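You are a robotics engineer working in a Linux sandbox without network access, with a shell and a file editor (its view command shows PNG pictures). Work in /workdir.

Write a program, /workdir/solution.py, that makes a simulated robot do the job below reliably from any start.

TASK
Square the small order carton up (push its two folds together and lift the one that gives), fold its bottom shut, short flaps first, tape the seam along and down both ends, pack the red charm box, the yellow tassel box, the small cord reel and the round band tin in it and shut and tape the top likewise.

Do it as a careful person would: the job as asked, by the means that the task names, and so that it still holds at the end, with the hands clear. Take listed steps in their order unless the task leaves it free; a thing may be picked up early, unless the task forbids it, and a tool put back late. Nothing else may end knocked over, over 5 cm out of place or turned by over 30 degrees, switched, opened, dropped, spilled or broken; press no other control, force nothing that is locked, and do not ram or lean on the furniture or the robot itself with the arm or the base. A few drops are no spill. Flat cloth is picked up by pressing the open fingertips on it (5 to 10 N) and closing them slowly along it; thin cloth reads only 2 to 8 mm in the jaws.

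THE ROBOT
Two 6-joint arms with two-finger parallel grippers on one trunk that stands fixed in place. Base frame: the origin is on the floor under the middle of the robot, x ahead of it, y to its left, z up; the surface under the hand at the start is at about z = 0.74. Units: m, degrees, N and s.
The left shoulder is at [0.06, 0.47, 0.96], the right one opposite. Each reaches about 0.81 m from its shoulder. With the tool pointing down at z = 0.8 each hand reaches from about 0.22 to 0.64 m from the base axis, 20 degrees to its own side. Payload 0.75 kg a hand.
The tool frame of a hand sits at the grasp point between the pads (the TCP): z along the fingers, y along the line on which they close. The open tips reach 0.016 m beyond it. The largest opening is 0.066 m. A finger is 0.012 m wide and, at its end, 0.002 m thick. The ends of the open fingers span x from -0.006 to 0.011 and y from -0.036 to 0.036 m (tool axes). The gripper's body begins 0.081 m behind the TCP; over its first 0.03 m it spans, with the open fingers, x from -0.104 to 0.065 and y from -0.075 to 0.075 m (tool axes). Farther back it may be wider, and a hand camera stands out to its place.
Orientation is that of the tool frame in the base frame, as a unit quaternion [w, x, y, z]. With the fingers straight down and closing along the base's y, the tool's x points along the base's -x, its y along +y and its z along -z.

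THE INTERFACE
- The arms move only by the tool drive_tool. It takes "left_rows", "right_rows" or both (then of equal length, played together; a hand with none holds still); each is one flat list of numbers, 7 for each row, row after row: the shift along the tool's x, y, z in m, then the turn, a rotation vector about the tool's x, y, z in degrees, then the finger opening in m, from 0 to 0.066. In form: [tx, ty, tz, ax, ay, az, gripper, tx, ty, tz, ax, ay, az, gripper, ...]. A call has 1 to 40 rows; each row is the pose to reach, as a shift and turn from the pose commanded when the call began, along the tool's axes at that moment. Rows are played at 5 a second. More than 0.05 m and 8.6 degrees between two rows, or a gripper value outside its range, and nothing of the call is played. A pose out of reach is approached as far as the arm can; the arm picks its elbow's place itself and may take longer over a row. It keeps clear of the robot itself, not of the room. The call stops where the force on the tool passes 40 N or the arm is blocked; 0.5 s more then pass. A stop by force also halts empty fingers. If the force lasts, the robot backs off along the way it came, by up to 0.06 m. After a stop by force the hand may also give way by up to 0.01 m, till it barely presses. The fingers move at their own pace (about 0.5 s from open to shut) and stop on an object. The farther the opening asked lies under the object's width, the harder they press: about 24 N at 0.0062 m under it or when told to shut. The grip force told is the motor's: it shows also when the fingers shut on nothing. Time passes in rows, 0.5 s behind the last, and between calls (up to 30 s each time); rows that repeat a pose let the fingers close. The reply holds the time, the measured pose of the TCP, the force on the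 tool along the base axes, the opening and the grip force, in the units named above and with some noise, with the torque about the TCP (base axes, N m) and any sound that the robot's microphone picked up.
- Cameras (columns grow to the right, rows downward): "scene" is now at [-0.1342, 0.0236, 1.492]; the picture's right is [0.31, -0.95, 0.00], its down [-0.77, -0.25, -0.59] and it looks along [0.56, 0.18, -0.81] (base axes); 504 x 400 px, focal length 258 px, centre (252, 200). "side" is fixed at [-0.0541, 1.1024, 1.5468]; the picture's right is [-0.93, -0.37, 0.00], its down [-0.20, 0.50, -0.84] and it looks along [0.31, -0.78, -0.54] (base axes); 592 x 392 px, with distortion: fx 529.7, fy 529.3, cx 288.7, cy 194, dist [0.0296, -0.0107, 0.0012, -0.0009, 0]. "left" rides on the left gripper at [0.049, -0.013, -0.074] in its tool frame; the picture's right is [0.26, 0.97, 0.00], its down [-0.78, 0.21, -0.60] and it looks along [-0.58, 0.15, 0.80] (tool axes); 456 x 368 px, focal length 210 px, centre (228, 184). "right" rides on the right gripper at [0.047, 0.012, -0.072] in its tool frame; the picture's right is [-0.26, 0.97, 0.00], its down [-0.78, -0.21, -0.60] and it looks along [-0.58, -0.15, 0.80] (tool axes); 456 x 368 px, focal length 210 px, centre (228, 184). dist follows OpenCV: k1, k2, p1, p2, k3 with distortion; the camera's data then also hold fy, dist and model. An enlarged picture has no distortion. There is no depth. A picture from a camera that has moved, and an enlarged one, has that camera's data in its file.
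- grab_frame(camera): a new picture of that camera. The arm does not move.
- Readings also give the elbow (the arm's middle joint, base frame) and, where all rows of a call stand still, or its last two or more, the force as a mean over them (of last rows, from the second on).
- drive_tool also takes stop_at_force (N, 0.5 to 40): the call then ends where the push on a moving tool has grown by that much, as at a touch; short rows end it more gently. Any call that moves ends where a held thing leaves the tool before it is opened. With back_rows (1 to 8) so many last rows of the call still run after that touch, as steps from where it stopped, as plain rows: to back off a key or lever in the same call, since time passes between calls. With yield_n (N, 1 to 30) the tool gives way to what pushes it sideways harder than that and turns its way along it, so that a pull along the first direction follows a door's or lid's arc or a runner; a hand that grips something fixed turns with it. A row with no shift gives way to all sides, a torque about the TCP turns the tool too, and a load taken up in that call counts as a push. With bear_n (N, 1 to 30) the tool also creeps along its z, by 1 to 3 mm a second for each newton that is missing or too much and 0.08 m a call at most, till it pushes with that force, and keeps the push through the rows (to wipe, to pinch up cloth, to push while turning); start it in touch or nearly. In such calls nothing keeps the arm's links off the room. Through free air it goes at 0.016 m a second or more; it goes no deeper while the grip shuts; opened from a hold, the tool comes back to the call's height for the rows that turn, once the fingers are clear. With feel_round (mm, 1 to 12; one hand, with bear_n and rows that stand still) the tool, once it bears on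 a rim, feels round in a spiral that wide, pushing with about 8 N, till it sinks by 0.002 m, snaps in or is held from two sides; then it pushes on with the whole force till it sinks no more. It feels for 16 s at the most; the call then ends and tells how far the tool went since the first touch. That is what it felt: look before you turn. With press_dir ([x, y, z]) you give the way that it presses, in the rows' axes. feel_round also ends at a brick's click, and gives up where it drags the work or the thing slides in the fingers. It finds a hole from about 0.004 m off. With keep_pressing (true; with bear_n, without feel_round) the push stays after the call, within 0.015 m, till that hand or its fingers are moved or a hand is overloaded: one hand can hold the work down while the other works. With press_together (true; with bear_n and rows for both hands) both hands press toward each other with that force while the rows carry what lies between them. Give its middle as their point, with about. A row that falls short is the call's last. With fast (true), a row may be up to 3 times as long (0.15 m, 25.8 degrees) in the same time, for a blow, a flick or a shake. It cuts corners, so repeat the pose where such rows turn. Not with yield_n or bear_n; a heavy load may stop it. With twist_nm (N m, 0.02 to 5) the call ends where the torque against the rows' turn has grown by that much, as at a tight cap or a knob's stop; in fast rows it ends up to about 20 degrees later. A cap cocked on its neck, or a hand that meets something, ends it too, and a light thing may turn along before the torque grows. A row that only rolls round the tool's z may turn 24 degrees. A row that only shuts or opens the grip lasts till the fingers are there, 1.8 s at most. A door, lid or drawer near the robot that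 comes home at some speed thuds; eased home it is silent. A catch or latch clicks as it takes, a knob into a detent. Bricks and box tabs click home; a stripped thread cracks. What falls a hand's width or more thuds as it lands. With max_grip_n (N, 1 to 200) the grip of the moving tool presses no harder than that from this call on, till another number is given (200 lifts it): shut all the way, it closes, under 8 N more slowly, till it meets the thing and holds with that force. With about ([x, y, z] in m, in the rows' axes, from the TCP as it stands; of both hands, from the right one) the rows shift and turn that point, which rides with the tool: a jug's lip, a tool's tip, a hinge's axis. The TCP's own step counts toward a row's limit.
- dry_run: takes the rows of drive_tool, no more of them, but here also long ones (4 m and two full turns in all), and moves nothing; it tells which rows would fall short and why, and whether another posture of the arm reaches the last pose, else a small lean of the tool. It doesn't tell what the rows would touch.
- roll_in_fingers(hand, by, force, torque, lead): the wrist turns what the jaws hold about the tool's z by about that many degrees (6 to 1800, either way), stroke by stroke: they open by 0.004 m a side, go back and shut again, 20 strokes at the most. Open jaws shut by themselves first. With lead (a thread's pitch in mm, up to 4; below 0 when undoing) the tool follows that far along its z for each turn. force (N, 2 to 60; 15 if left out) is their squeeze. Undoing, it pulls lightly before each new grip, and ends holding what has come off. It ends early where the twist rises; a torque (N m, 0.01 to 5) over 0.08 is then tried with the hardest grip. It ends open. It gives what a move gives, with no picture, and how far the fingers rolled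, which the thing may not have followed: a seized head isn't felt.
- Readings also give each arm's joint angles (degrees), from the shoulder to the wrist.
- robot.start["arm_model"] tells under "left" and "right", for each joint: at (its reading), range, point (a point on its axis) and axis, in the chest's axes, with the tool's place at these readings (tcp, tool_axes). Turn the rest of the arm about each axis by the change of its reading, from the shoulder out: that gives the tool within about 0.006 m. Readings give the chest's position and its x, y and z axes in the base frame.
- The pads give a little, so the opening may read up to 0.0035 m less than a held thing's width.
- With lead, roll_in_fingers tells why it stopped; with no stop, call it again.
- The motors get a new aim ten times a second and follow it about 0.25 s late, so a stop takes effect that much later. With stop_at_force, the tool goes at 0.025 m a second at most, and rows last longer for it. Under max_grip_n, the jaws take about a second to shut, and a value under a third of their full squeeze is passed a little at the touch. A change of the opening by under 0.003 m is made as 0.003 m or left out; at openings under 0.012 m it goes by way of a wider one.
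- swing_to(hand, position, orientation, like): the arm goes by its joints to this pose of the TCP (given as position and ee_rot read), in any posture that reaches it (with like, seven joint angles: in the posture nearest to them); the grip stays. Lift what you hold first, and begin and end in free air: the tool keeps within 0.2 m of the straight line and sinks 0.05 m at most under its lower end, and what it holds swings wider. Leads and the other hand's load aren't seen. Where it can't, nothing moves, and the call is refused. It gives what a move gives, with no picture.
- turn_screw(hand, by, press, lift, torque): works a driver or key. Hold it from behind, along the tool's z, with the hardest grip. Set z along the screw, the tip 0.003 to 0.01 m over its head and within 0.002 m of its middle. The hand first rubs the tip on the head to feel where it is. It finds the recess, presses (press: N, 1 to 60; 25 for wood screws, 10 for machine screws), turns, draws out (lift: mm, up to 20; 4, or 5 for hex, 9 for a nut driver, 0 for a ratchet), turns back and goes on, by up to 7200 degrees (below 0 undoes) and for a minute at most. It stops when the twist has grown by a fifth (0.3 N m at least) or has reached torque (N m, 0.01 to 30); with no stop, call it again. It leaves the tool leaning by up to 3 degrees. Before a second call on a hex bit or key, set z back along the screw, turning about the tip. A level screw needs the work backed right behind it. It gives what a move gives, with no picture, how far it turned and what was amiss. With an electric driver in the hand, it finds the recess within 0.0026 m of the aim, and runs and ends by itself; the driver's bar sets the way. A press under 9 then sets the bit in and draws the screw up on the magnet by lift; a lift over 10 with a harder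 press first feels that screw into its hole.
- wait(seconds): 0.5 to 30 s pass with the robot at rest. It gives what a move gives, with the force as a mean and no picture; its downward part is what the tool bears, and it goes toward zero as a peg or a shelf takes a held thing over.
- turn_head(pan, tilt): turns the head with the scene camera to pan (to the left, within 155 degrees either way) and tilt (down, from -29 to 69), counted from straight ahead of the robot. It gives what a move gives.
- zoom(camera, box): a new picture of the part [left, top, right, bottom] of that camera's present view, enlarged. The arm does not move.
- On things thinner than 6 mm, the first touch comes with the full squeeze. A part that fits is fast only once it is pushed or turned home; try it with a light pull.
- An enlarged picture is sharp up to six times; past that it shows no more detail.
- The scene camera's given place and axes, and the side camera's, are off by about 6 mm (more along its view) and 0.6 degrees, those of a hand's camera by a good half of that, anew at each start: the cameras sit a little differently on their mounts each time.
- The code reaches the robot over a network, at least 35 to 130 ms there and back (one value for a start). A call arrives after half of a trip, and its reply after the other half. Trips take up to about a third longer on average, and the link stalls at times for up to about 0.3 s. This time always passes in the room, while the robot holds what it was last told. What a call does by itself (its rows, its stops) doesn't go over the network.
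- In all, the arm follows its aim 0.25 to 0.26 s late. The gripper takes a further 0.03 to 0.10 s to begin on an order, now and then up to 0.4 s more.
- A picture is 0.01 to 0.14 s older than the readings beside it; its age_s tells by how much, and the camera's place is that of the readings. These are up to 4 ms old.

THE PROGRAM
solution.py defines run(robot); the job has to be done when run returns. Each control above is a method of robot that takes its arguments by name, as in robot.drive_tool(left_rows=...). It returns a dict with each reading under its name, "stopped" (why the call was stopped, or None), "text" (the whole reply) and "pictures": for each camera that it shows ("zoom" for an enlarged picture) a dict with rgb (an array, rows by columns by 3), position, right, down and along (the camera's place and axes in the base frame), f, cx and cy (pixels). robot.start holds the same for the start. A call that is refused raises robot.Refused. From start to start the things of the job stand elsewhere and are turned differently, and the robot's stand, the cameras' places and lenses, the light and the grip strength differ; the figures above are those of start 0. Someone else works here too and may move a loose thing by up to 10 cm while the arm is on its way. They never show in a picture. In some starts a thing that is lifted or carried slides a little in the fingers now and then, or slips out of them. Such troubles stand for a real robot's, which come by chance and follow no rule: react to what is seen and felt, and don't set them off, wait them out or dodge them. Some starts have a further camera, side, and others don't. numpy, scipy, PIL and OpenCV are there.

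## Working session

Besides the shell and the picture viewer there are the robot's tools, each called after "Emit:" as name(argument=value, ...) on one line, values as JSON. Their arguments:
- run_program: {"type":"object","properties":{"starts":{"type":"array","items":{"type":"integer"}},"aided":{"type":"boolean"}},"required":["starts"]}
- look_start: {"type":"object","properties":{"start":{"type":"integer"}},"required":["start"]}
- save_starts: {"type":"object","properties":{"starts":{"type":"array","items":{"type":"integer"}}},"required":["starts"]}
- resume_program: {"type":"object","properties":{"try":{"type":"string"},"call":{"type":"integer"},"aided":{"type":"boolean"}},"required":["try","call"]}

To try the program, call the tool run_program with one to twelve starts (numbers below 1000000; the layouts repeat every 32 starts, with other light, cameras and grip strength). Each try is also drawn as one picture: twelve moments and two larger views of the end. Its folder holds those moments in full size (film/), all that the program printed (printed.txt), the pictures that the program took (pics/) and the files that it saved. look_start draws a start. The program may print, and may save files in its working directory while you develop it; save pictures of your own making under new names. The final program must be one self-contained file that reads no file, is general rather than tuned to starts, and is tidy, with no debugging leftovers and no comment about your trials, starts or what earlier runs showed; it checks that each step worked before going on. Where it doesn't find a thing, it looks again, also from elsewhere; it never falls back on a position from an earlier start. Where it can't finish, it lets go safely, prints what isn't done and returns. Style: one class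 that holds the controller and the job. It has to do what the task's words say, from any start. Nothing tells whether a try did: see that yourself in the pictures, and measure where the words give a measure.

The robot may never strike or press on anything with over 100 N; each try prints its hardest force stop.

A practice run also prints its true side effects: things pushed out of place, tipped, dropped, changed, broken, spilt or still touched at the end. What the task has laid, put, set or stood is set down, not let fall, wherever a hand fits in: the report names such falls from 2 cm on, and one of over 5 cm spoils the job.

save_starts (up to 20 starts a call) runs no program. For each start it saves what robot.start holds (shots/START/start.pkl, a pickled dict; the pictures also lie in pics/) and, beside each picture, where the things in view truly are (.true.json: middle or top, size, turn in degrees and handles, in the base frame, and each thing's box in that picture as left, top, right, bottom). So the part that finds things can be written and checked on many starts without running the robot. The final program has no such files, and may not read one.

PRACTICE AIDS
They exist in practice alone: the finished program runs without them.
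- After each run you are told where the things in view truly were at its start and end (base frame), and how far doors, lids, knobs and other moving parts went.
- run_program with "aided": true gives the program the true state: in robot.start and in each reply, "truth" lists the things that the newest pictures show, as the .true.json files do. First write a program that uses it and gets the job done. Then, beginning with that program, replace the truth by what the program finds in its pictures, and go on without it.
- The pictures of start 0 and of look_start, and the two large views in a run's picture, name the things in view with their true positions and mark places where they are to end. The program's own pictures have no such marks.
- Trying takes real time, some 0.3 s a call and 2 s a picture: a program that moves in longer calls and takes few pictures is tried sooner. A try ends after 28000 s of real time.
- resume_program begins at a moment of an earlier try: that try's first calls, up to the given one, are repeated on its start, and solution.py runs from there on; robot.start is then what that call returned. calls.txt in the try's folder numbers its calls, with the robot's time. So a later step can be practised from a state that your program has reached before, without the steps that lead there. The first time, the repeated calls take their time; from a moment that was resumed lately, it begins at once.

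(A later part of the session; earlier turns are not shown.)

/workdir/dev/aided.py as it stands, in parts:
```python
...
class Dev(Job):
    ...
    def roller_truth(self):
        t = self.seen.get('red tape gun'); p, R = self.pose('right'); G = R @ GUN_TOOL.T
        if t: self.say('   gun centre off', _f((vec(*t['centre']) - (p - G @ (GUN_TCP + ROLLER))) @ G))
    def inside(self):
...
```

Emit:
run_program(starts=[1,2,6,17,23,24,28,31], aided=true)

```text
start 1: the program ran to its end; ended at 1165 s after 681 calls; force stops 0; side effects: none; picture: runs/084_start1/film.png
truly, at the start (base frame, m): small order carton middle [0.382, 0.135, 0.742], turned -90.0 degrees; red charm box middle [0.344, 0.331, 0.758], turned 79.0 degrees; small order carton inside top [0.337, 0.135, 0.828], turned -90.0 degrees; yellow tassel box middle [0.461, 0.319, 0.756], turned 41.0 degrees; small cord reel middle [0.291, -0.211, 0.759], turned 142.0 degrees; round band tin middle [0.402, -0.225, 0.755], turned -90.0 degrees; small order carton back wall middle [0.382, -0.035, 0.752], turned to 178.0 degrees (shut 90.0, open 0.0); small order carton back bottom flap middle [0.288, -0.035, 0.752], turned to 0.0 degrees (shut 90.0, open 0.0); small order carton back top flap middle [0.476, -0.035, 0.752], turned to 0.0 degrees (shut 90.0, open 0.0); small order carton front bottom flap middle [0.288, 0.135, 0.742], turned to 0.0 degrees (shut 90.0, open 0.0); small order carton left wall middle [0.382, 0.17, 0.749], turned to 2.0 degrees (shut 90.0, open 0.0); small order carton left bottom flap middle [0.292, 0.17, 0.749], turned to 0.0 degrees (shut 90.0, open 0.0); small order carton front top flap middle [0.476, 0.135, 0.742], turned to 0.0 degrees (shut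 90.0, open 0.0); small order carton left top flap middle [0.472, 0.17, 0.749], turned to 0.0 degrees (shut 90.0, open 0.0); red tape gun middle [0.411, -0.338, 0.769], turned 5.0 degrees; carton leaflet middle [0.766, 0.05, 0.873], turned -90.0 degrees
truly, at the end (base frame, m): small order carton middle [0.418, -0.048, 0.792], turned -35.0 degrees; red charm box middle [0.332, -0.132, 0.764], turned -34.0 degrees; yellow tassel box middle [0.369, -0.07, 0.763], turned 145.0 degrees; small cord reel middle [0.347, -0.143, 0.8], turned 177.0 degrees; round band tin middle [0.328, -0.064, 0.794], turned 83.0 degrees; small order carton back top flap middle [0.345, -0.156, 0.843], turned to 90.2 degrees (shut 90.0, open 0.0); red tape gun middle [0.417, -0.345, 0.769], turned -2.0 degrees; small order carton right top flap middle [0.433, -0.166, 0.834], turned to 96.6 degrees (shut 90.0, open 0.0); small order carton back wall middle [0.32, -0.192, 0.792], turned to 91.0 degrees (shut 90.0, open 0.0); small order carton right wall middle [0.468, -0.191, 0.792], turned to 89.0 degrees (shut 90.0, open 0.0); small order carton front top flap middle [0.393, -0.084, 0.843], turned to 90.2 degrees (shut 90.0, open 0.0); small order carton left top flap middle [0.305, -0.074, 0.839], turned to 89.9 degrees (shut 90.0, open 0.0)
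truly, parts that move: small order carton back wall turns from 90 (shut) to 0 (open) degrees: 178 at the start, 45 to 178 on the way, 91 at the end; small order carton back bottom flap turns from 90 (shut) to 0 (open) degrees: 0 at the start, 0 to 90.5 on the way, 90 at the end; small order carton back top flap turns from 90 (shut) to 0 (open) degrees: 0 at the start, -77.7 to 90.4 on the way, 90.2 at the end; small order carton front bottom flap turns from 90 (shut) to 0 (open) degrees: 0 at the start, 0 to 90.8 on the way, 90 at the end; small order carton left wall turns from 90 (shut) to 0 (open) degrees: 2 at the start, 2 to 135 on the way, 89 at the end; small order carton left bottom flap turns from 90 (shut) to 0 (open) degrees: 0 at the start, 0 to 157.9 on the way, 89.7 at the end; small order carton front top flap turns from 90 (shut) to 0 (open) degrees: 0 at the start, -2.9 to 90.3 on the way, 90.2 at the end; small order carton left top flap turns from 90 (shut) to 0 (open) degrees: 0 at the start, 0 to 100.8 on the way, 89.9 at the end

start 2: the program ran to its end; ended at 1471 s after 854 calls; force stops 0; side effects: none; picture: runs/084_start2/film.png
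truly, at the start (base frame, m): small order carton middle [0.464, 0.158, 0.742], turned -92.0 degrees; red charm box middle [0.38, 0.356, 0.758], turned -53.0 degrees; small order carton inside top [0.419, 0.16, 0.828], turned -92.0 degrees; yellow tassel box middle [0.57, 0.349, 0.756], turned 171.0 degrees; small cord reel middle [0.293, -0.185, 0.759], turned -68.0 degrees; round band tin middle [0.53, -0.217, 0.755], turned -103.0 degrees; small order carton back bottom flap middle [0.366, -0.009, 0.752], turned to 0.0 degrees (shut 90.0, open 0.0); small order carton left bottom flap middle [0.375, 0.196, 0.749], turned to 0.0 degrees (shut 90.0, open 0.0); small order carton left wall middle [0.465, 0.194, 0.749], turned to 2.0 degrees (shut 90.0, open 0.0); small order carton back wall middle [0.459, -0.011, 0.752], turned to 178.0 degrees (shut 90.0, open 0.0); small order carton front bottom flap middle [0.37, 0.161, 0.742], turned to 0.0 degrees (shut 90.0, open 0.0); small order carton left top flap middle [0.555, 0.191, 0.749], turned to 0.0 degrees (shut 90.0, open 0.0); small order carton front top flap middle [0.558, 0.156, 0.742], turned to 0.0 degrees (shut 90.0, open 0.0); white yarn cone middle [0.707, 0.55, 0.807], turned 90.0 degrees; small order carton back top flap middle [0.553, -0.014, 0.752], turned to 0.0 degrees (shut 90.0, open 0.0)
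truly, at the end (base frame, m): small order carton middle [0.431, -0.06, 0.792], turned -37.0 degrees; red charm box middle [0.325, -0.138, 0.765], turned 150.0 degrees; small order carton inside top [0.379, -0.129, 0.748], turned -37.0 degrees; yellow tassel box middle [0.377, -0.071, 0.763], turned 144.0 degrees; small cord reel middle [0.355, -0.154, 0.8], turned -13.0 degrees; round band tin middle [0.334, -0.082, 0.79], turned 9.0 degrees; small order carton back top flap middle [0.35, -0.162, 0.843], turned to 90.0 degrees (shut 90.0, open 0.0); small order carton right top flap middle [0.441, -0.175, 0.835], turned to 95.6 degrees (shut 90.0, open 0.0); small order carton back wall middle [0.324, -0.197, 0.792], turned to 89.2 degrees (shut 90.0, open 0.0); small order carton right wall middle [0.475, -0.202, 0.792], turned to 90.8 degrees (shut 90.0, open 0.0); red tape gun middle [0.523, -0.373, 0.769], turned -1.0 degrees; small order carton front top flap middle [0.405, -0.094, 0.843], turned to 90.3 degrees (shut 90.0, open 0.0); small order carton left top flap middle [0.315, -0.081, 0.839], turned to 90.0 degrees (shut 90.0, open 0.0)
truly, parts that move: small order carton back bottom flap turns from 90 (shut) to 0 (open) degrees: 0 at the start, 0 to 90.5 on the way, 90 at the end; small order carton left bottom flap turns from 90 (shut) to 0 (open) degrees: 0 at the start, 0 to 157.3 on the way, 89.7 at the end; small order carton left wall turns from 90 (shut) to 0 (open) degrees: 2 at the start, 2 to 135 on the way, 90.8 at the end; small order carton back wall turns from 90 (shut) to 0 (open) degrees: 178 at the start, 45 to 178 on the way, 89.2 at the end; small order carton front bottom flap turns from 90 (shut) to 0 (open) degrees: 0 at the start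, 0 to 90.5 on the way, 90 at the end; small order carton left top flap turns from 90 (shut) to 0 (open) degrees: 0 at the start, 0 to 97.2 on the way, 90 at the end; small order carton front top flap turns from 90 (shut) to 0 (open) degrees: 0 at the start, -3.9 to 90.3 on the way, 90.3 at the end; small order carton back top flap turns from 90 (shut) to 0 (open) degrees: 0 at the start, -74.7 to 90.6 on the way, 90 at the end

start 6: the program ran to its end; ended at 1029 s after 569 calls; force stops 0; side effects: none; picture: runs/084_start6/film.png
truly, at the start (base frame, m): small order carton middle [0.466, -0.043, 0.742], turned -82.0 degrees; red charm box middle [0.368, 0.224, 0.758], turned 154.0 degrees; small order carton inside top [0.422, -0.049, 0.828], turned -82.0 degrees; yellow tassel box middle [0.508, 0.327, 0.756], turned 67.0 degrees; small cord reel middle [0.324, -0.385, 0.759], turned 87.0 degrees; round band tin middle [0.577, -0.363, 0.755], turned -115.0 degrees; small order carton back bottom flap middle [0.397, -0.224, 0.752], turned to 0.0 degrees (shut 90.0, open 0.0); small order carton front bottom flap middle [0.373, -0.056, 0.742], turned to 0.0 degrees (shut 90.0, open 0.0); small order carton left bottom flap middle [0.372, -0.02, 0.749], turned to 0.0 degrees (shut 90.0, open 0.0); small order carton back wall middle [0.49, -0.211, 0.752], turned to 178.0 degrees (shut 90.0, open 0.0); small order carton left wall middle [0.461, -0.008, 0.749], turned to 2.0 degrees (shut 90.0, open 0.0); small order carton back top flap middle [0.582, -0.198, 0.752], turned to 0.0 degrees (shut 90.0, open 0.0); small order carton front top flap middle [0.559, -0.03, 0.742], turned to 0.0 degrees (shut 90.0, open 0.0); small order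 carton left top flap middle [0.551, 0.004, 0.749], turned to 0.0 degrees (shut 90.0, open 0.0)
truly, at the end (base frame, m): small order carton middle [0.436, -0.055, 0.792], turned -41.0 degrees; red charm box middle [0.33, -0.114, 0.765], turned -46.0 degrees; small order carton inside top [0.379, -0.121, 0.748], turned -41.0 degrees; yellow tassel box middle [0.378, -0.058, 0.763], turned -44.0 degrees; small cord reel middle [0.355, -0.138, 0.802], turned 178.0 degrees; round band tin middle [0.339, -0.065, 0.797], turned -2.0 degrees; small order carton back top flap middle [0.352, -0.156, 0.843], turned to 90.2 degrees (shut 90.0, open 0.0); small order carton right top flap middle [0.439, -0.174, 0.834], turned to 97.1 degrees (shut 90.0, open 0.0); small order carton back wall middle [0.324, -0.188, 0.792], turned to 91.1 degrees (shut 90.0, open 0.0); small order carton right wall middle [0.471, -0.202, 0.792], turned to 88.9 degrees (shut 90.0, open 0.0); red tape gun middle [0.508, -0.501, 0.769], turned 3.0 degrees; small order carton front top flap middle [0.407, -0.088, 0.843], turned to 89.6 degrees (shut 90.0, open 0.0); small order carton left top flap middle [0.321, -0.069, 0.839], turned to 90.0 degrees (shut 90.0, open 0.0)
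truly, parts that move: small order carton back bottom flap turns from 90 (shut) to 0 (open) degrees: 0 at the start, 0 to 90.5 on the way, 90 at the end; small order carton front bottom flap turns from 90 (shut) to 0 (open) degrees: 0 at the start, 0 to 90.7 on the way, 90 at the end; small order carton left bottom flap turns from 90 (shut) to 0 (open) degrees: 0 at the start, 0 to 159.2 on the way, 89.7 at the end; small order carton back wall turns from 90 (shut) to 0 (open) degrees: 178 at the start, 45 to 178 on the way, 91.1 at the end; small order carton left wall turns from 90 (shut) to 0 (open) degrees: 2 at the start, 2 to 135 on the way, 88.9 at the end; small order carton back top flap turns from 90 (shut) to 0 (open) degrees: 0 at the start, -75.6 to 90.3 on the way, 90.2 at the end; small order carton front top flap turns from 90 (shut) to 0 (open) degrees: 0 at the start, -3.2 to 90.3 on the way, 89.6 at the end; small order carton left top flap turns from 90 (shut) to 0 (open) degrees: 0 at the start, 0 to 95.3 on the way, 90 at the end

start 17: the program ran to its end; ended at 1001 s after 559 calls; force stops 0; side effects: none; picture: runs/084_start17/film.png
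truly, at the start (base frame, m): small order carton middle [0.424, 0.041, 0.742], turned -110.0 degrees; red charm box middle [0.386, 0.251, 0.758], turned 38.0 degrees; small order carton inside top [0.383, 0.056, 0.828], turned -110.0 degrees; yellow tassel box middle [0.499, 0.261, 0.756], turned -93.0 degrees; small cord reel middle [0.298, -0.295, 0.759], turned 89.0 degrees; round band tin middle [0.467, -0.3, 0.755], turned -99.0 degrees; small order carton left bottom flap middle [0.352, 0.105, 0.749], turned to 0.0 degrees (shut 90.0, open 0.0); small order carton front bottom flap middle [0.337, 0.074, 0.742], turned to 0.0 degrees (shut 90.0, open 0.0); small order carton left wall middle [0.437, 0.074, 0.749], turned to 2.0 degrees (shut 90.0, open 0.0); small order carton back bottom flap middle [0.277, -0.085, 0.752], turned to 0.0 degrees (shut 90.0, open 0.0); small order carton back wall middle [0.365, -0.118, 0.752], turned to 178.0 degrees (shut 90.0, open 0.0); small order carton left top flap middle [0.521, 0.042, 0.749], turned to 0.0 degrees (shut 90.0, open 0.0); small order carton front top flap middle [0.512, 0.008, 0.742], turned to 0.0 degrees (shut 90.0, open 0.0); small order carton back top flap middle [0.453, -0.151, 0.752], turned to 0.0 degrees (shut 90.0, open 0.0); carton leaflet middle [0.714, 0.031, 0.873], turned -96.0 degrees
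truly, at the end (base frame, m): small order carton middle [0.434, -0.051, 0.792], turned -40.0 degrees; red charm box middle [0.336, -0.127, 0.765], turned -41.0 degrees; small order carton inside top [0.378, -0.117, 0.748], turned -40.0 degrees; yellow tassel box middle [0.381, -0.07, 0.763], turned -43.0 degrees; small cord reel middle [0.356, -0.141, 0.8], turned 131.0 degrees; round band tin middle [0.336, -0.062, 0.797], turned -11.0 degrees; small order carton back top flap middle [0.352, -0.152, 0.843], turned to 90.2 degrees (shut 90.0, open 0.0); small order carton right top flap middle [0.439, -0.17, 0.834], turned to 97.0 degrees (shut 90.0, open 0.0); small order carton back wall middle [0.324, -0.185, 0.792], turned to 91.0 degrees (shut 90.0, open 0.0); red tape gun middle [0.503, -0.44, 0.769], turned 7.0 degrees; small order carton right wall middle [0.472, -0.197, 0.792], turned to 89.0 degrees (shut 90.0, open 0.0); small order carton front top flap middle [0.406, -0.084, 0.843], turned to 90.3 degrees (shut 90.0, open 0.0); small order carton left top flap middle [0.319, -0.067, 0.839], turned to 90.0 degrees (shut 90.0, open 0.0)
truly, parts that move: small order carton left bottom flap turns from 90 (shut) to 0 (open) degrees: 0 at the start, 0 to 158.6 on the way, 89.7 at the end; small order carton front bottom flap turns from 90 (shut) to 0 (open) degrees: 0 at the start, 0 to 90.4 on the way, 90 at the end; small order carton left wall turns from 90 (shut) to 0 (open) degrees: 2 at the start, 2 to 135 on the way, 89 at the end; small order carton back bottom flap turns from 90 (shut) to 0 (open) degrees: 0 at the start, 0 to 90.4 on the way, 90 at the end; small order carton back wall turns from 90 (shut) to 0 (open) degrees: 178 at the start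, 45 to 178 on the way, 91 at the end; small order carton left top flap turns from 90 (shut) to 0 (open) degrees: 0 at the start, 0 to 97.4 on the way, 90 at the end; small order carton front top flap turns from 90 (shut) to 0 (open) degrees: 0 at the start, -3.2 to 90.3 on the way, 90.3 at the end; small order carton back top flap turns from 90 (shut) to 0 (open) degrees: 0 at the start, -75.4 to 90.3 on the way, 90.2 at the end

start 23: the program ran to its end; ended at 1058 s after 584 calls; force stops 0; side effects: none; picture: runs/084_start23/film.png
truly, at the start (base frame, m): small order carton middle [0.388, 0.124, 0.742], turned -96.0 degrees; red charm box middle [0.334, 0.393, 0.758], turned 154.0 degrees; small order carton inside top [0.343, 0.129, 0.828], turned -96.0 degrees; yellow tassel box middle [0.482, 0.415, 0.756], turned -111.0 degrees; small cord reel middle [0.479, -0.216, 0.759], turned -105.0 degrees; round band tin middle [0.563, -0.166, 0.755], turned -166.0 degrees; small order carton back wall middle [0.369, -0.044, 0.752], turned to 178.0 degrees (shut 90.0, open 0.0); small order carton back bottom flap middle [0.275, -0.034, 0.752], turned to 0.0 degrees (shut 90.0, open 0.0); small order carton back top flap middle [0.462, -0.055, 0.752], turned to 0.0 degrees (shut 90.0, open 0.0); small order carton left wall middle [0.391, 0.159, 0.749], turned to 2.0 degrees (shut 90.0, open 0.0); small order carton left bottom flap middle [0.302, 0.169, 0.749], turned to 0.0 degrees (shut 90.0, open 0.0); small order carton front bottom flap middle [0.294, 0.135, 0.742], turned to 0.0 degrees (shut 90.0, open 0.0); small order carton left top flap middle [0.481, 0.149, 0.749], turned to 0.0 degrees (shut 90.0, open 0.0); small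 order carton front top flap middle [0.481, 0.114, 0.742], turned to 0.0 degrees (shut 90.0, open 0.0); white yarn cone middle [0.707, 0.55, 0.807], turned 90.0 degrees
truly, at the end (base frame, m): small order carton middle [0.427, -0.049, 0.792], turned -35.0 degrees; red charm box middle [0.335, -0.124, 0.765], turned -34.0 degrees; small order carton inside top [0.377, -0.12, 0.748], turned -35.0 degrees; yellow tassel box middle [0.382, -0.069, 0.763], turned 147.0 degrees; small cord reel middle [0.359, -0.148, 0.8], turned -6.0 degrees; round band tin middle [0.342, -0.07, 0.797], turned -54.0 degrees; small order carton back top flap middle [0.35, -0.154, 0.843], turned to 90.2 degrees (shut 90.0, open 0.0); small order carton right top flap middle [0.441, -0.164, 0.836], turned to 94.4 degrees (shut 90.0, open 0.0); small order carton back wall middle [0.325, -0.189, 0.792], turned to 89.0 degrees (shut 90.0, open 0.0); small order carton right wall middle [0.476, -0.189, 0.792], turned to 91.0 degrees (shut 90.0, open 0.0); red tape gun middle [0.532, -0.389, 0.769], turned -3.0 degrees; small order carton front top flap middle [0.403, -0.084, 0.843], turned to 90.0 degrees (shut 90.0, open 0.0); small order carton left top flap middle [0.311, -0.074, 0.839], turned to 90.0 degrees (shut 90.0, open 0.0)
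truly, parts that move: small order carton back wall turns from 90 (shut) to 0 (open) degrees: 178 at the start, 45 to 178 on the way, 89 at the end; small order carton back bottom flap turns from 90 (shut) to 0 (open) degrees: 0 at the start, -0.9 to 90.6 on the way, 90 at the end; small order carton back top flap turns from 90 (shut) to 0 (open) degrees: 0 at the start, -74.3 to 90.6 on the way, 90.2 at the end; small order carton left wall turns from 90 (shut) to 0 (open) degrees: 2 at the start, 2 to 135 on the way, 91 at the end; small order carton left bottom flap turns from 90 (shut) to 0 (open) degrees: 0 at the start, 0 to 160.6 on the way, 89.7 at the end; small order carton front bottom flap turns from 90 (shut) to 0 (open) degrees: 0 at the start, -2.8 to 90.7 on the way, 90 at the end; small order carton left top flap turns from 90 (shut) to 0 (open) degrees: 0 at the start, 0 to 101 on the way, 90 at the end; small order carton front top flap turns from 90 (shut) to 0 (open) degrees: 0 at the start, -2 to 90.3 on the way, 90 at the end

start 24: the program ran to its end; ended at 631 s after 395 calls; force stops 0; side effects: order carton back bottom is still touched; order carton front bottom is still touched; picture: runs/084_start24/film.png
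truly, at the start (base frame, m): small order carton middle [0.482, -0.065, 0.742], turned -90.0 degrees; red charm box middle [0.353, 0.168, 0.758], turned 125.0 degrees; small order carton inside top [0.437, -0.065, 0.828], turned -90.0 degrees; yellow tassel box middle [0.481, 0.173, 0.756], turned 112.0 degrees; small cord reel middle [0.327, -0.412, 0.759], turned -28.0 degrees; round band tin middle [0.586, -0.407, 0.755], turned 59.0 degrees; small order carton left bottom flap middle [0.392, -0.03, 0.749], turned to 0.0 degrees (shut 90.0, open 0.0); small order carton front bottom flap middle [0.388, -0.065, 0.742], turned to 0.0 degrees (shut 90.0, open 0.0); small order carton left wall middle [0.482, -0.03, 0.749], turned to 2.0 degrees (shut 90.0, open 0.0); small order carton left top flap middle [0.572, -0.03, 0.749], turned to 0.0 degrees (shut 90.0, open 0.0); small order carton back bottom flap middle [0.388, -0.235, 0.752], turned to 0.0 degrees (shut 90.0, open 0.0); small order carton back wall middle [0.482, -0.235, 0.752], turned to 178.0 degrees (shut 90.0, open 0.0); small order carton front top flap middle [0.576, -0.065, 0.742], turned to 0.0 degrees (shut 90.0, open 0.0); small order carton back top flap middle [0.576, -0.235, 0.752], turned to 0.0 degrees (shut 90.0, open 0.0); red tape gun middle [0.511, -0.538, 0.769], turned 5.0 degrees
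truly, at the end (base frame, m): small order carton middle [0.315, -0.202, 0.876], turned -34.0 degrees; red charm box middle [0.352, 0.25, 0.758], turned 125.0 degrees; yellow tassel box middle [0.522, 0.19, 0.756], turned 112.0 degrees; small cord reel middle [0.327, -0.412, 0.759], turned -28.0 degrees; round band tin middle [0.659, -0.45, 0.755], turned 57.0 degrees; small order carton left bottom flap middle [0.3, -0.088, 0.918], turned to 97.0 degrees (shut 90.0, open 0.0); small order carton front bottom flap middle [0.339, -0.166, 0.927], turned to 90.5 degrees (shut 90.0, open 0.0); small order carton right wall middle [0.467, -0.2, 0.876], turned to 88.3 degrees (shut 90.0, open 0.0); small order carton back bottom flap middle [0.392, -0.096, 0.927], turned to 90.5 degrees (shut 90.0, open 0.0); small order carton left wall middle [0.265, -0.062, 0.876], turned to 88.3 degrees (shut 90.0, open 0.0); small order carton right bottom flap middle [0.432, -0.175, 0.917], turned to 98.0 degrees (shut 90.0, open 0.0); small order carton back wall middle [0.417, -0.061, 0.876], turned to 91.7 degrees (shut 90.0, open 0.0); small order carton right top flap middle [0.466, -0.199, 0.787], turned to 0.9 degrees (shut 90.0, open 0.0); small order carton left top flap middle [0.265, -0.062, 0.787], turned to 0.0 degrees (shut 90.0, open 0.0); small order carton front top flap middle [0.316, -0.2, 0.783], turned to 2.0 degrees (shut 90.0, open 0.0); small order carton back top flap middle [0.416, -0.061, 0.783], turned to 0.5 degrees (shut 90.0, open 0.0)
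truly, parts that move: small order carton left bottom flap turns from 90 (shut) to 0 (open) degrees: 0 at the start, 0 to 159 on the way, 97 at the end; small order carton front bottom flap turns from 90 (shut) to 0 (open) degrees: 0 at the start, 0 to 90.8 on the way, 90.5 at the end; small order carton left wall turns from 90 (shut) to 0 (open) degrees: 2 at the start, 2 to 135 on the way, 88.3 at the end; small order carton left top flap turns from 90 (shut) to 0 (open) degrees: 0 at the start, 0 to 0 on the way, 0 at the end; small order carton back bottom flap turns from 90 (shut) to 0 (open) degrees: 0 at the start, 0 to 90.6 on the way, 90.5 at the end; small order carton back wall turns from 90 (shut) to 0 (open) degrees: 178 at the start, 45 to 178 on the way, 91.7 at the end; small order carton front top flap turns from 90 (shut) to 0 (open) degrees: 0 at the start, -1.1 to 4.7 on the way, 2 at the end; small order carton back top flap turns from 90 (shut) to 0 (open) degrees: 0 at the start, -1.5 to 2.6 on the way, 0.5 at the end

start 28: the program ran to its end; ended at 695 s after 409 calls; force stops 2, the hardest at 55 N; side effects: order carton front bottom is still touched; order gun is still touched; order carton is still touched; picture: runs/084_start28/film.png
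truly, at the start (base frame, m): small order carton middle [0.411, 0.186, 0.742], turned -77.0 degrees; red charm box middle [0.352, 0.401, 0.758], turned -57.0 degrees; small order carton inside top [0.368, 0.176, 0.828], turned -77.0 degrees; yellow tassel box middle [0.602, 0.399, 0.756], turned 74.0 degrees; small cord reel middle [0.35, -0.154, 0.759], turned 115.0 degrees; round band tin middle [0.496, -0.173, 0.755], turned -84.0 degrees; small order carton back bottom flap middle [0.358, -0.001, 0.752], turned to 0.0 degrees (shut 90.0, open 0.0); small order carton left wall middle [0.403, 0.22, 0.749], turned to 2.0 degrees (shut 90.0, open 0.0); small order carton left bottom flap middle [0.316, 0.2, 0.749], turned to 0.0 degrees (shut 90.0, open 0.0); small order carton left top flap middle [0.491, 0.24, 0.749], turned to 0.0 degrees (shut 90.0, open 0.0); small order carton back wall middle [0.449, 0.02, 0.752], turned to 178.0 degrees (shut 90.0, open 0.0); small order carton front bottom flap middle [0.32, 0.165, 0.742], turned to 0.0 degrees (shut 90.0, open 0.0); small order carton right wall middle [0.457, -0.014, 0.745], turned to 2.0 degrees (shut 90.0, open 0.0); small order carton front top flap middle [0.503, 0.207, 0.742], turned to 0.0 degrees (shut 90.0, open 0.0); small order carton back top flap middle [0.54, 0.041, 0.752], turned to 0.0 degrees (shut 90.0, open 0.0); small order carton right top flap middle [0.544, 0.006, 0.745], turned to -0.0 degrees (shut 90.0, open 0.0)
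truly, at the end (base frame, m): small order carton middle [0.322, -0.192, 0.876], turned -36.0 degrees; red charm box middle [0.352, 0.401, 0.758], turned -57.0 degrees; small order carton inside top [0.373, -0.122, 0.921], turned -36.0 degrees; yellow tassel box middle [0.602, 0.399, 0.756], turned 74.0 degrees; small cord reel middle [0.529, -0.494, 0.759], turned 5.0 degrees; round band tin middle [0.555, -0.218, 0.755], turned -120.0 degrees; small order carton left bottom flap middle [0.311, -0.078, 0.918], turned to 96.5 degrees (shut 90.0, open 0.0); red tape gun middle [0.404, -0.299, 0.794], turned -15.0 degrees; small order carton back bottom flap middle [0.404, -0.09, 0.927], turned to 90.4 degrees (shut 90.0, open 0.0); small order carton front bottom flap middle [0.347, -0.157, 0.927], turned to 90.4 degrees (shut 90.0, open 0.0); small order carton left wall middle [0.277, -0.052, 0.876], turned to 87.8 degrees (shut 90.0, open 0.0); small order carton front top flap middle [0.322, -0.192, 0.783], turned to -0.4 degrees (shut 90.0, open 0.0); small order carton back wall middle [0.429, -0.055, 0.876], turned to 92.2 degrees (shut 90.0, open 0.0); small order carton right bottom flap middle [0.44, -0.169, 0.918], turned to 97.4 degrees (shut 90.0, open 0.0); small order carton right top flap middle [0.474, -0.195, 0.787], turned to 0.0 degrees (shut 90.0, open 0.0); small order carton right wall middle [0.474, -0.195, 0.876], turned to 87.8 degrees (shut 90.0, open 0.0)
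truly, parts that move: small order carton back bottom flap turns from 90 (shut) to 0 (open) degrees: 0 at the start, 0 to 90.5 on the way, 90.4 at the end; small order carton left wall turns from 90 (shut) to 0 (open) degrees: 2 at the start, 2 to 135 on the way, 87.8 at the end; small order carton left bottom flap turns from 90 (shut) to 0 (open) degrees: 0 at the start, 0 to 158.7 on the way, 96.5 at the end; small order carton left top flap turns from 90 (shut) to 0 (open) degrees: 0 at the start, 0 to 0 on the way, 0 at the end; small order carton back wall turns from 90 (shut) to 0 (open) degrees: 178 at the start, 45 to 178 on the way, 92.2 at the end; small order carton front bottom flap turns from 90 (shut) to 0 (open) degrees: 0 at the start, 0 to 90.5 on the way, 90.4 at the end; small order carton right wall turns from 90 (shut) to 0 (open) degrees: 2 at the start, 2 to 135 on the way, 87.8 at the end; small order carton front top flap turns from 90 (shut) to 0 (open) degrees: 0 at the start, -2.1 to 12.2 on the way, -0.4 at the end

start 31: the program ran to its end; ended at 1395 s after 848 calls; force stops 1, the hardest at 44 N; side effects: none; picture: runs/084_start31/film.png
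truly, at the start (base frame, m): small order carton middle [0.404, 0.063, 0.742], turned -84.0 degrees; red charm box middle [0.375, 0.298, 0.758], turned 52.0 degrees; small order carton inside top [0.359, 0.058, 0.828], turned -84.0 degrees; yellow tassel box middle [0.553, 0.326, 0.756], turned 67.0 degrees; small cord reel middle [0.308, -0.314, 0.759], turned -66.0 degrees; round band tin middle [0.494, -0.25, 0.755], turned 6.0 degrees; small order carton left top flap middle [0.489, 0.108, 0.749], turned to 0.0 degrees (shut 90.0, open 0.0); small order carton back bottom flap middle [0.329, -0.116, 0.752], turned to 0.0 degrees (shut 90.0, open 0.0); small order carton left wall middle [0.4, 0.098, 0.749], turned to 2.0 degrees (shut 90.0, open 0.0); small order carton front top flap middle [0.497, 0.074, 0.742], turned to 0.0 degrees (shut 90.0, open 0.0); small order carton back wall middle [0.423, -0.106, 0.752], turned to 178.0 degrees (shut 90.0, open 0.0); small order carton left bottom flap middle [0.31, 0.088, 0.749], turned to 0.0 degrees (shut 90.0, open 0.0); small order carton front bottom flap middle [0.31, 0.053, 0.742], turned to 0.0 degrees (shut 90.0, open 0.0); small order carton back top flap middle [0.516, -0.095, 0.752], turned to 0.0 degrees (shut 90.0, open 0.0); white yarn cone middle [0.707, 0.5, 0.807], turned 90.0 degrees; gold yarn cone middle [0.797, 0.37, 0.807], turned 90.0 degrees
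truly, at the end (base frame, m): small order carton middle [0.42, -0.065, 0.792], turned -36.0 degrees; red charm box middle [0.322, -0.148, 0.765], turned -33.0 degrees; yellow tassel box middle [0.371, -0.08, 0.763], turned -35.0 degrees; small cord reel middle [0.358, -0.162, 0.8], turned -9.0 degrees; round band tin middle [0.33, -0.091, 0.791], turned 64.0 degrees; small order carton back top flap middle [0.346, -0.172, 0.843], turned to 90.2 degrees (shut 90.0, open 0.0); small order carton right top flap middle [0.434, -0.183, 0.834], turned to 97.4 degrees (shut 90.0, open 0.0); small order carton back wall middle [0.32, -0.207, 0.792], turned to 91.0 degrees (shut 90.0, open 0.0); small order carton right wall middle [0.469, -0.208, 0.792], turned to 89.0 degrees (shut 90.0, open 0.0); small order carton front top flap middle [0.395, -0.1, 0.843], turned to 90.3 degrees (shut 90.0, open 0.0); red tape gun middle [0.535, -0.403, 0.769], turned -9.0 degrees; small order carton left top flap middle [0.307, -0.09, 0.839], turned to 90.0 degrees (shut 90.0, open 0.0); small order carton back bottom flap middle [0.346, -0.172, 0.742], turned to 90.0 degrees (shut 90.0, open 0.0)
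truly, parts that move: small order carton left top flap turns from 90 (shut) to 0 (open) degrees: 0 at the start, 0 to 94.9 on the way, 90 at the end; small order carton back bottom flap turns from 90 (shut) to 0 (open) degrees: 0 at the start, 0 to 90.4 on the way, 90 at the end; small order carton left wall turns from 90 (shut) to 0 (open) degrees: 2 at the start, 2 to 135 on the way, 89 at the end; small order carton front top flap turns from 90 (shut) to 0 (open) degrees: 0 at the start, -3.5 to 90.3 on the way, 90.3 at the end; small order carton back wall turns from 90 (shut) to 0 (open) degrees: 178 at the start, 45 to 178 on the way, 91 at the end; small order carton left bottom flap turns from 90 (shut) to 0 (open) degrees: 0 at the start, -0.1 to 160.1 on the way, 89.7 at the end; small order carton front bottom flap turns from 90 (shut) to 0 (open) degrees: 0 at the start, 0 to 90.7 on the way, 90 at the end; small order carton back top flap turns from 90 (shut) to 0 (open) degrees: 0 at the start, -75.6 to 90.5 on the way, 90.2 at the end
```

```bash
cd /workdir && python3 tools/sum.py 084
```

```text
084_start1 edge 0.22 at ac ab ac 2:w78 <3@157 171 1% E(-8,0,-1) wall84 L0 R0 F0 N1 d(5,-2) yaw103 | [95, 0, -2]> <3@157 173 1% E(-8,0,0) wall85 L0 R0 F0 N1 d(7,0) yaw103 | [95, 1, -2]> 3:w90 4:L96,R98,w90 6:F53,L96,N53,R98,w88 9:N-45,w88 
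  12@403 !TROUBLE the right hand cannot reach its place 
  12@403 !TROUBLE the round band tin is not in the hand 14:L58,N-45,R97,w88 
  16@508 !TROUBLE the far flap did not fold 16:F53,L88,N52,R97,w89 END 17@599 inside  tassel(30,44,-80) charm(23,-28,-78) band(67,25,-49) cord(5,-27,-42)
084_start17 edge 0.22 ac 
  2@56 !TROUBLE the fold did not give at 2:w80 3:w93 4:L97,R95,w89 6:F53,L97,N52,R95,w88 9:N-44,w88 14:L51,N-43,R97,w88 16:F52,L88,N48,R97,w89 END 17@491 inside  tassel(25,37,-80) charm(25,-35,-78) band(66,13,-45) t8 cord(2,-34,-42)
084_start2 edge 0.23 ac ab ac 2:w81 3:w90 4:L96,R92,w90 <6@184 199 2% E(9,-1,0) wall92 R92 L96 N53 F0 d(-6,12) yaw140 | [89, 53, 0]> <6@184 202 1% E(8,0,1) wall92 F0 N53 L96 R92 d(-9,1) yaw140 | [90, 53, 0]> 6:F53,L96,N53,R92,w91 9:N-43,w90 
  10@325 !TROUBLE a finger landed on the yellow tassel box 14:L50,N-43,R96,w90 16:F53,L88,N52,R96,w90 
  17@492 !TROUBLE the tape does not cover the seam and the near end 
  17@492 !TROUBLE the tape does not cover the seam and the near end 
  17@492 !TROUBLE the tape does not cover the seam and the near end 
  17@492 !TROUBLE the tape does not cover the seam and the near end 
  17@492 !TROUBLE the tape does not cover the seam and the near end 
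  17@492 FAILED RuntimeError('dev stop') ['attempt:640', 'note:1495'] END 17@492 inside  tassel(34,45,-80) charm(36,-32,-78) band(60,18,-49) t17 cord(4,-30,-43)
084_start23 edge 0.23 ab ac 2:w81 <3@108 123 4% E(-15,3,-3) wall78 L-0 R0 F0 pitch-11 d(10,-10) yaw108 z882 t91 | [99, 1, -3]> 3:w90 4:L100,R100,w88 <6@157 172 3% E(8,3,-1) wall92 L98 R94 N54 F-1 d(0,-5) yaw141 | [90, 55, -2]> 6:F54,L98,N53,R94,w91 9:N-43,w91 14:L56,N-43,R94,w91 16:F53,L88,N52,R94,w91 
  17@450 !TROUBLE the tape does not cover the seam and the near end END 17@450 inside  tassel(19,44,-79) charm(28,-28,-78) band(53,20,-45) t7 cord(-5,-35,-43)
084_start24 edge 0.28 at ac 2:w77 3:w89 4:L97,R98,w88 6:F53,L97,N53,R98,w88 
  7@185 !TROUBLE the tape gun is not in the hand 
  7@185 TEXT 229 left hand OOR(row 17: the arm is stretched; short by 0.03 m and 2.0 degrees) 
  7@185 !TROUBLE the tape does not run down the far end 
  7@185 !TROUBLE the tape gun is not in the hand <7@185 [349] thing tap BAD47% > 
  7@185 !TROUBLE the right hand cannot reach its place 
  7@185 !TROUBLE the right hand cannot reach its place 
  7@185 FAILED RuntimeError('dev stop') ['attempt:640', 'note:1495'] END 7@185 
084_start28 edge 0.23 ab ac 2:w78 <3@108 122 2% E(-11,-2,-1) wall84 L-0 R-0 F0 N1 d(10,1) yaw104 | [96, -1, 0]> <3@108 132 1% E(-9,-2,-1) wall85 L-0 R-0 F0 N1 d(6,-10) yaw103 | [95, 1, 0]> 3:w85 <4@132 135 1% E(-9,-2,0) wall85 L-0 R-0 N1 F0 d(9,2) yaw103 | [95, 0, 0]> <4@132 146 2% E(-11,-2,-1) wall83 L-0 R-0 N1 d(1,8) yaw104 | [96, 0, 0]> 4:L97,R98,w89 6:F53,L97,N53,R98,w88 
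  7@201 !TROUBLE the tape does not cover the seam and the near end 
  7@201 !TROUBLE the tape does not cover the seam and the near end 
  7@201 !TROUBLE the tape gun is not in the hand 
  7@201 STOP 384 in row 1 (right hand): limit at 55 N  r18,16,35 F0,0,4 
  7@201 TEXT 390 left hand OOR(row 16: the arm is stretched; short by 0.025 m and 2.0 degrees) 
  7@201 STOP 408 in row 6 (right hand): limit at 46 N  r2,14,49 F-3,-1,6 
  7@201 FAILED RuntimeError('dev stop') ['attempt:640', 'note:1495'] END 7@201 
084_start31 edge 0.23 ab ac 
  2@80 !TROUBLE the fold did not give 
  2@80 !TROUBLE a fingertip slipped off its fold ac 
  2@80 !TROUBLE the red charm box is not in the hand 
  2@80 STOP 153 in row 6 (left hand): limit at 44 N  l2,-1,18 F-2,1,6 ac 2:w78 3:w91 4:L98,R98,w90 6:F53,L98,N53,R97,w88 9:N-44,w88 14:L50,N-43,R98,w88 
  16@535 !TROUBLE the far flap did not fold 16:F52,L88,N51,R98,w89 
  17@640 !TROUBLE the tape does not cover the seam and the near end 
  17@640 !TROUBLE the tape does not cover the seam and the near end END 17@640 inside  tassel(34,48,-79) charm(34,-30,-78) band(60,22,-48) t11 cord(-4,-22,-43)
084_start6 edge 0.24 ac 2:w82 3:w90 4:L108,R108,w88 6:F53,L97,N53,R97,w89 9:N-44,w88 14:L51,N-44,R97,w88 16:F52,L88,N49,R97,w89 END 17@493 inside  tassel(42,46,-79) charm(43,-27,-77) band(68,15,-45) t6 cord(8,-30,-40)
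```

```bash
cd /workdir && for s in 2 23 28 31 24 1 6 17; do echo "== $s"; grep -E "taped|roller|gun centre|lean|## (7|17)|TROUBLE the tape" runs/084_start$s/log.txt | awk '/## 7/{p=1} p' | grep -v "taped \[[0-9]*\]$" | cut -c1-90 | tr -s ' ' | tr '\n' ';' | sed 's/!TROUBLE the tape/!/g; s/gun centre off/gc/g; s/does not cover the seam and the near end/cover/g'; echo; done
```

```text
== 2
## 7 tape the bottom @207; roller [-9,-1,-22] [3,4,1] 0.08; gc -11,-1,-8; lean -35; lean 66; taped [48,47,46,46,46,45,44,42,38,33,49,49,48]; taped [56,53];## 17 tape the top @492; roller [-6,1,-16] [3,3,-1] 0.12; gc -8,1,-5; lean -35; lean 62; taped [48,48,46,45,45,45,43,42,39,34,3,2,3];! cover; roller [-7,-0,-22] [3,5,1] 0.12; gc -8,1,-8; lean -35; lean 62; taped [48,47,47,47,45,44,43,42,39,35,3,3,5];! cover; roller [-6,-0,-20] [2,4,-1] 0.1; gc -7,1,-8; lean -35; lean 62; taped [48,48,46,46,46,44,43,42,39,35,3,3,16];! cover; roller [-9,1,-23] [3,4,-0] 0.12; gc -11,1,-9; lean -35; lean 62; taped [49,48,47,47,45,44,44,43,39,36,3,3,4];! cover; roller [-7,1,-21] [2,4,-1] 0.11; gc -10,2,-8; lean -35; lean 62; taped [48,47,46,47,46,44,45,43,39,36,2,2,12];! cover;
== 23
## 7 tape the bottom @180; roller [-6,1,-11] [2,1,0] 0.05; gc -8,1,-3; lean -35; lean 66; taped [47,46,46,46,46,45,44,42,40,37,47,46,46]; taped [55,52];## 17 tape the top @450; roller [-7,4,-12] [2,2,1] 0.13; gc -12,2,-2; lean -35; lean 62; taped [47,47,46,46,46,45,44,42,39,36,2,2,2];! cover; roller [-8,3,-20] [0,4,2] 0.12; gc -12,2,-7; lean -35; lean 62; taped [47,46,47,47,44,45,44,42,39,36,51,49,50]; taped [57,53];
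== 28
## 7 tape the bottom @201; roller [-10,3,-20] [3,2,1] 0.08; gc -9,-3,-11; lean -35; lean 66; taped [46,46,46,47,46,45,44,22,3,4,3,3,3];! cover; roller [-6,2,-12] [3,0,1] 0.08; gc -6,-2,-8; lean -35; lean 66; taped [47,46,45,47,48,46,44,16,2,4,3,3,4];! cover;! gun is not in the hand;
== 31
## 7 tape the bottom @293; roller [-9,4,-12] [1,0,1] 0.12; gc -8,1,-9; lean -35; lean 66; taped [46,46,46,46,46,44,41,39,33,27,47,46,46]; taped [52,52];## 17 tape the top @640; roller [-4,4,-3] [-1,-2,3] 0.18; gc -7,-2,-4; lean -35; lean 62; taped [47,46,47,46,44,44,42,39,35,31,48,2,4];! cover; roller [-5,5,-3] [-2,-2,2] 0.17; gc -8,-2,-5; lean -35; lean 62; taped [47,47,47,46,45,43,42,39,35,31,48,2,3];! cover; roller [-5,4,-5] [-2,-1,2] 0.18; gc -7,-2,-5; lean -35; lean 62; taped [46,46,47,46,44,44,42,39,36,31,47,48,49]; taped [51,51];
== 24
## 7 tape the bottom @185;! gun is not in the hand; roller [-3,4,4] [-0,-2,-0] 0.07; gc -3,1,-1; lean -35; lean 66; taped [43,42,41,40,38,36,33,27,21,15,48,47,46]; taped [4,3];! does not run down the far end; roller [-3,3,-2] [0,-0,1] 0.07; gc -2,1,-4; lean -35;! gun is not in the hand;
== 1
## 7 tape the bottom @230; roller [-7,3,-12] [0,1,1] 0.09; gc -5,-1,-8; lean -32; lean 66; taped [46,46,46,45,45,43,42,41,37,33,51,50,51]; taped [53,51];## 17 tape the top @599; roller [-6,4,-9] [1,-0,2] 0.13; gc -5,-1,-7; lean -35; lean 62; taped [47,48,45,45,45,44,44,42,39,34,52,51,51]; taped [53,52];
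== 6
## 7 tape the bottom @176; roller [-4,-2,-20] [2,3,1] 0.08; gc -12,-1,-9; lean -35; lean 66; taped [46,46,45,43,42,38,33,27,19,13,45,46,46]; taped [47,46];## 17 tape the top @493; roller [-11,5,-19] [2,2,-0] 0.07; gc -10,-1,-9; lean -35; lean 62; taped [47,47,46,44,41,38,34,28,21,15,52,51,50]; taped [50,51];
== 17
## 7 tape the bottom @199; roller [-8,-2,-27] [5,4,0] 0.08; gc -10,-4,-10; lean -35; lean 66; taped [48,44,47,46,46,44,41,38,34,29,51,51,52]; taped [52,53];## 17 tape the top @491; roller [-8,-1,-24] [5,3,1] 0.09; gc -10,-5,-8; lean -35; lean 62; taped [47,47,47,46,45,42,40,37,33,27,54,52,50]; taped [53,51];
```

```bash
cd /workdir && f(){ awk -v s="$2" '$0 ~ "^## "s" "{p=1} p' runs/084_start$1/log.txt | grep -E " roll " | sed -n "$3p" | cut -c1-130; }; echo 2; f 2 17 7,14; f 2 17 36,39; echo 23; f 23 17 9,13;  f 23 17 22,26; echo 31; f 31 17 9,13; f 31 17 35,39; echo 6; f 6 17 9,13; echo 28; f 28 7 6,13
```

```text
2
[555] roll 150,-30 read(146,17,-21) F(-1,-0,-2) g21.8 gun(4,-10,3) t87/91 | wall90 F90 L90 R96 N90 d(-5,5) yaw143 z792 t90
[560] roll 134,-30 read(129,8,-25) F(2,-2,-2) g21.8 gun(5,-11,4) t87/91 | wall90 F90 N90 L90 R96 d(-5,5) yaw143 z792 t90
[562] roll 129,-65 read(123,11,-55) F(6,-1,2) g22.6 gun(7,-13,3) t87/91 | wall90 F90 N90 L90 R96 d(-6,6) yaw143 z792 t90
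[564] roll 155,25 read(161,5,22) F(1,1,-6) g22.4 gun(5,-13,0) t86/89 | wall90 F90 N90 L90 R96
[567] roll 130,100 read(138,5,99) F(0,-0,-6) g22.4 gun(2,-12,-1) t87/89 | wall90 F90 L90 N90 d(-6,6) yaw143 z792 t90
[604] roll -134,-60 read(-127,6,-59) F(-4,-3,-4) g21.8 gun(-12,3,-9) t96/90 | wall90 L90 F90 N90 R96 rip
[606] roll -127,-12 read(-119,7,-17) F(-7,1,-7) g23.0 gun(-14,5,-10) t97/91 | wall90 L90 F90 N90 R96 rip, snap, rip
[608] roll -106,36 read(-109,3,29) F(-2,3,-4) g21.6 gun(-7,1,-9) t95/89 | wall90 L90 F90 N90 R96
[751] roll -106,36 read(-108,10,34) F(-2,3,-4) g21.6 gun(-9,0,-9) t95/89 | wall91 L90 F90 N90 R96 d(-4,5) yaw143 z792 t90 snap
[755] roll -106,8 read(-106,25,14) F(-0,-0,-1) g21.6 gun(-9,2,-8) t97/91 | wall91 L90 F90 N90 R96 d(-4,5) yaw143 z792 t90
[757] roll -25,8 read(-32,32,14) F(-2,3,5) g21.6 gun(-8,0,-8) t98/92 | wall91 L90 F90 N90 R96 d(-4,5) yaw143 z792 t90
[762] roll 132,8 read(128,15,2) F(-2,-3,-5) g21.6 gun(-3,-8,-5) t94/90 | wall91 F90 L90 N90 d(-4,5) yaw143 z792 t90
23
[497] roll 126,-65 read(126,9,-59) F(9,0,-2) g23.1 gun(5,-2,2) t88/91 | wall91 F90 N90 L90 R94 d(-6,4) yaw145 z792 t90
[499] roll 155,25 read(158,3,25) F(-0,0,-6) g22.8 gun(3,-2,1) t86/89 | wall91 F90 N90 L90 R94 d(-6,4) yaw145 z792 t90
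[502] roll 130,100 read(136,1,103) F(1,1,-5) g22.4 gun(-1,-1,1) t88/89 | wall91 F90 L90 N90 R94 d(-6,4) yaw145 z792 t90 snap
[544] roll -134,-60 read(-125,9,-55) F(-3,-3,-4) g22.4 gun(-20,2,-9) t97/91 | wall91 L90 N90 F90 R94 d(-6,4) yaw145 z792 t90 rip
[546] roll -125,-12 read(-121,8,-14) F(-9,1,-7) g23.4 gun(-20,3,-9) t97/91 | wall91 L90 N90 F90 R94 d(-6,4) yaw145 z792 t90 snap, 
[572] roll 130,100 read(139,16,99) F(0,1,-6) g22.8 gun(0,-2,-3) t90/89 | wall91 F90 L90 N90 R94 d(-6,4) yaw145 z792 t90 snap
31
[693] roll 127,-65 read(119,8,-57) F(7,1,-3) g22.7 gun(-15,4,-9) t92/91 | wall89 F90 N90 L90 R98 d(-0,5) yaw144 z792 t90
[695] roll 155,25 read(157,9,25) F(1,1,-6) g22.7 gun(-13,4,-7) t90/90 | wall89 F90 N90 L90 R98 d(-0,5) yaw144 z792 t90
[698] roll 130,100 read(132,9,102) F(1,1,-4) g22.7 gun(-9,4,-5) t89/89 | wall89 F90 L90 N90 d(-0,5) yaw144 z792 t90 snap
[741] roll -134,-60 read(-127,13,-55) F(-3,-3,-3) g22.7 gun(-5,2,-3) t91/91 | wall89 L90 F90 N90 R98 d(-1,5) yaw144 z792 t90 rip
[743] roll -127,-12 read(-125,13,-14) F(-9,1,-7) g22.7 gun(-5,3,-4) t91/91 | wall89 L90 F90 N90 R98 d(-1,5) yaw144 z792 t90 rip, s
6
[551] roll 121,-65 read(114,9,-62) F(6,-2,-4) g23.0 gun(-14,-10,-8) t92/91 | wall89 F90 N90 L90 R97 d(1,4) yaw139 z792 t90 rip, ri
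[553] roll 155,25 read(157,5,18) F(2,2,-6) g22.5 gun(-13,-9,-10) t91/89 | wall89 F90 N90 L90 R97 d(1,4) yaw139 z792 t90 snap
[556] roll 130,100 read(135,4,98) F(0,1,-6) g22.2 gun(-10,-10,-10) t93/89 | wall89 F90 L90 N90 d(1,4) yaw139 z792 t90
28
[257] roll 132,8 read(134,4,-2) F(-0,-1,-5) g21.8 gun(-13,-10,-15) t96/90 | wall88 F90 L97 N90 d(1,-2) yaw144 z876 t90 rip, rip
[259] roll 150,-30 read(148,14,-20) F(0,-0,-3) g21.8 gun(-24,-6,-13) t96/92 | wall88 F90 L97 R97 N90 d(1,-2) yaw144 z876 t90 snap
[264] roll 134,-30 read(118,7,-22) F(0,-3,-4) g21.8 gun(-25,-6,-14) t95/90 | wall88 F90 N90 L97 R97 d(1,-2) yaw144 z876 t90
[266] roll 118,-65 read(111,11,-55) F(8,-0,-2) g21.9 gun(-24,-9,-14) t96/91 | wall88 F90 N90 L97 R97 d(1,-2) yaw144 z876 t90
[268] roll 155,25 read(160,9,25) F(1,1,-5) g21.9 gun(-21,-9,-14) t96/90 | wall88 F90 N90 L97 R97 d(0,-3) yaw144 z876 t90
[271] roll 130,100 read(138,7,107) F(1,0,-5) g21.9 gun(-15,-10,-15) t97/89 | wall88 F90 L97 R97 N90 d(0,0) yaw144 z876 t90
[309] roll -134,-60 read(-132,12,-58) F(-4,-4,-4) g22.3 gun(4,3,-5) t91/92 | wall88 L97 F90 N90 R97 d(1,-1) yaw144 z876 t90
[311] roll -132,-12 read(-127,12,-13) F(-6,0,-6) g22.8 gun(2,5,-6) t91/92 | wall88 L97 F90 N90 R97 d(1,-1) yaw144 z876 t90 rip
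```

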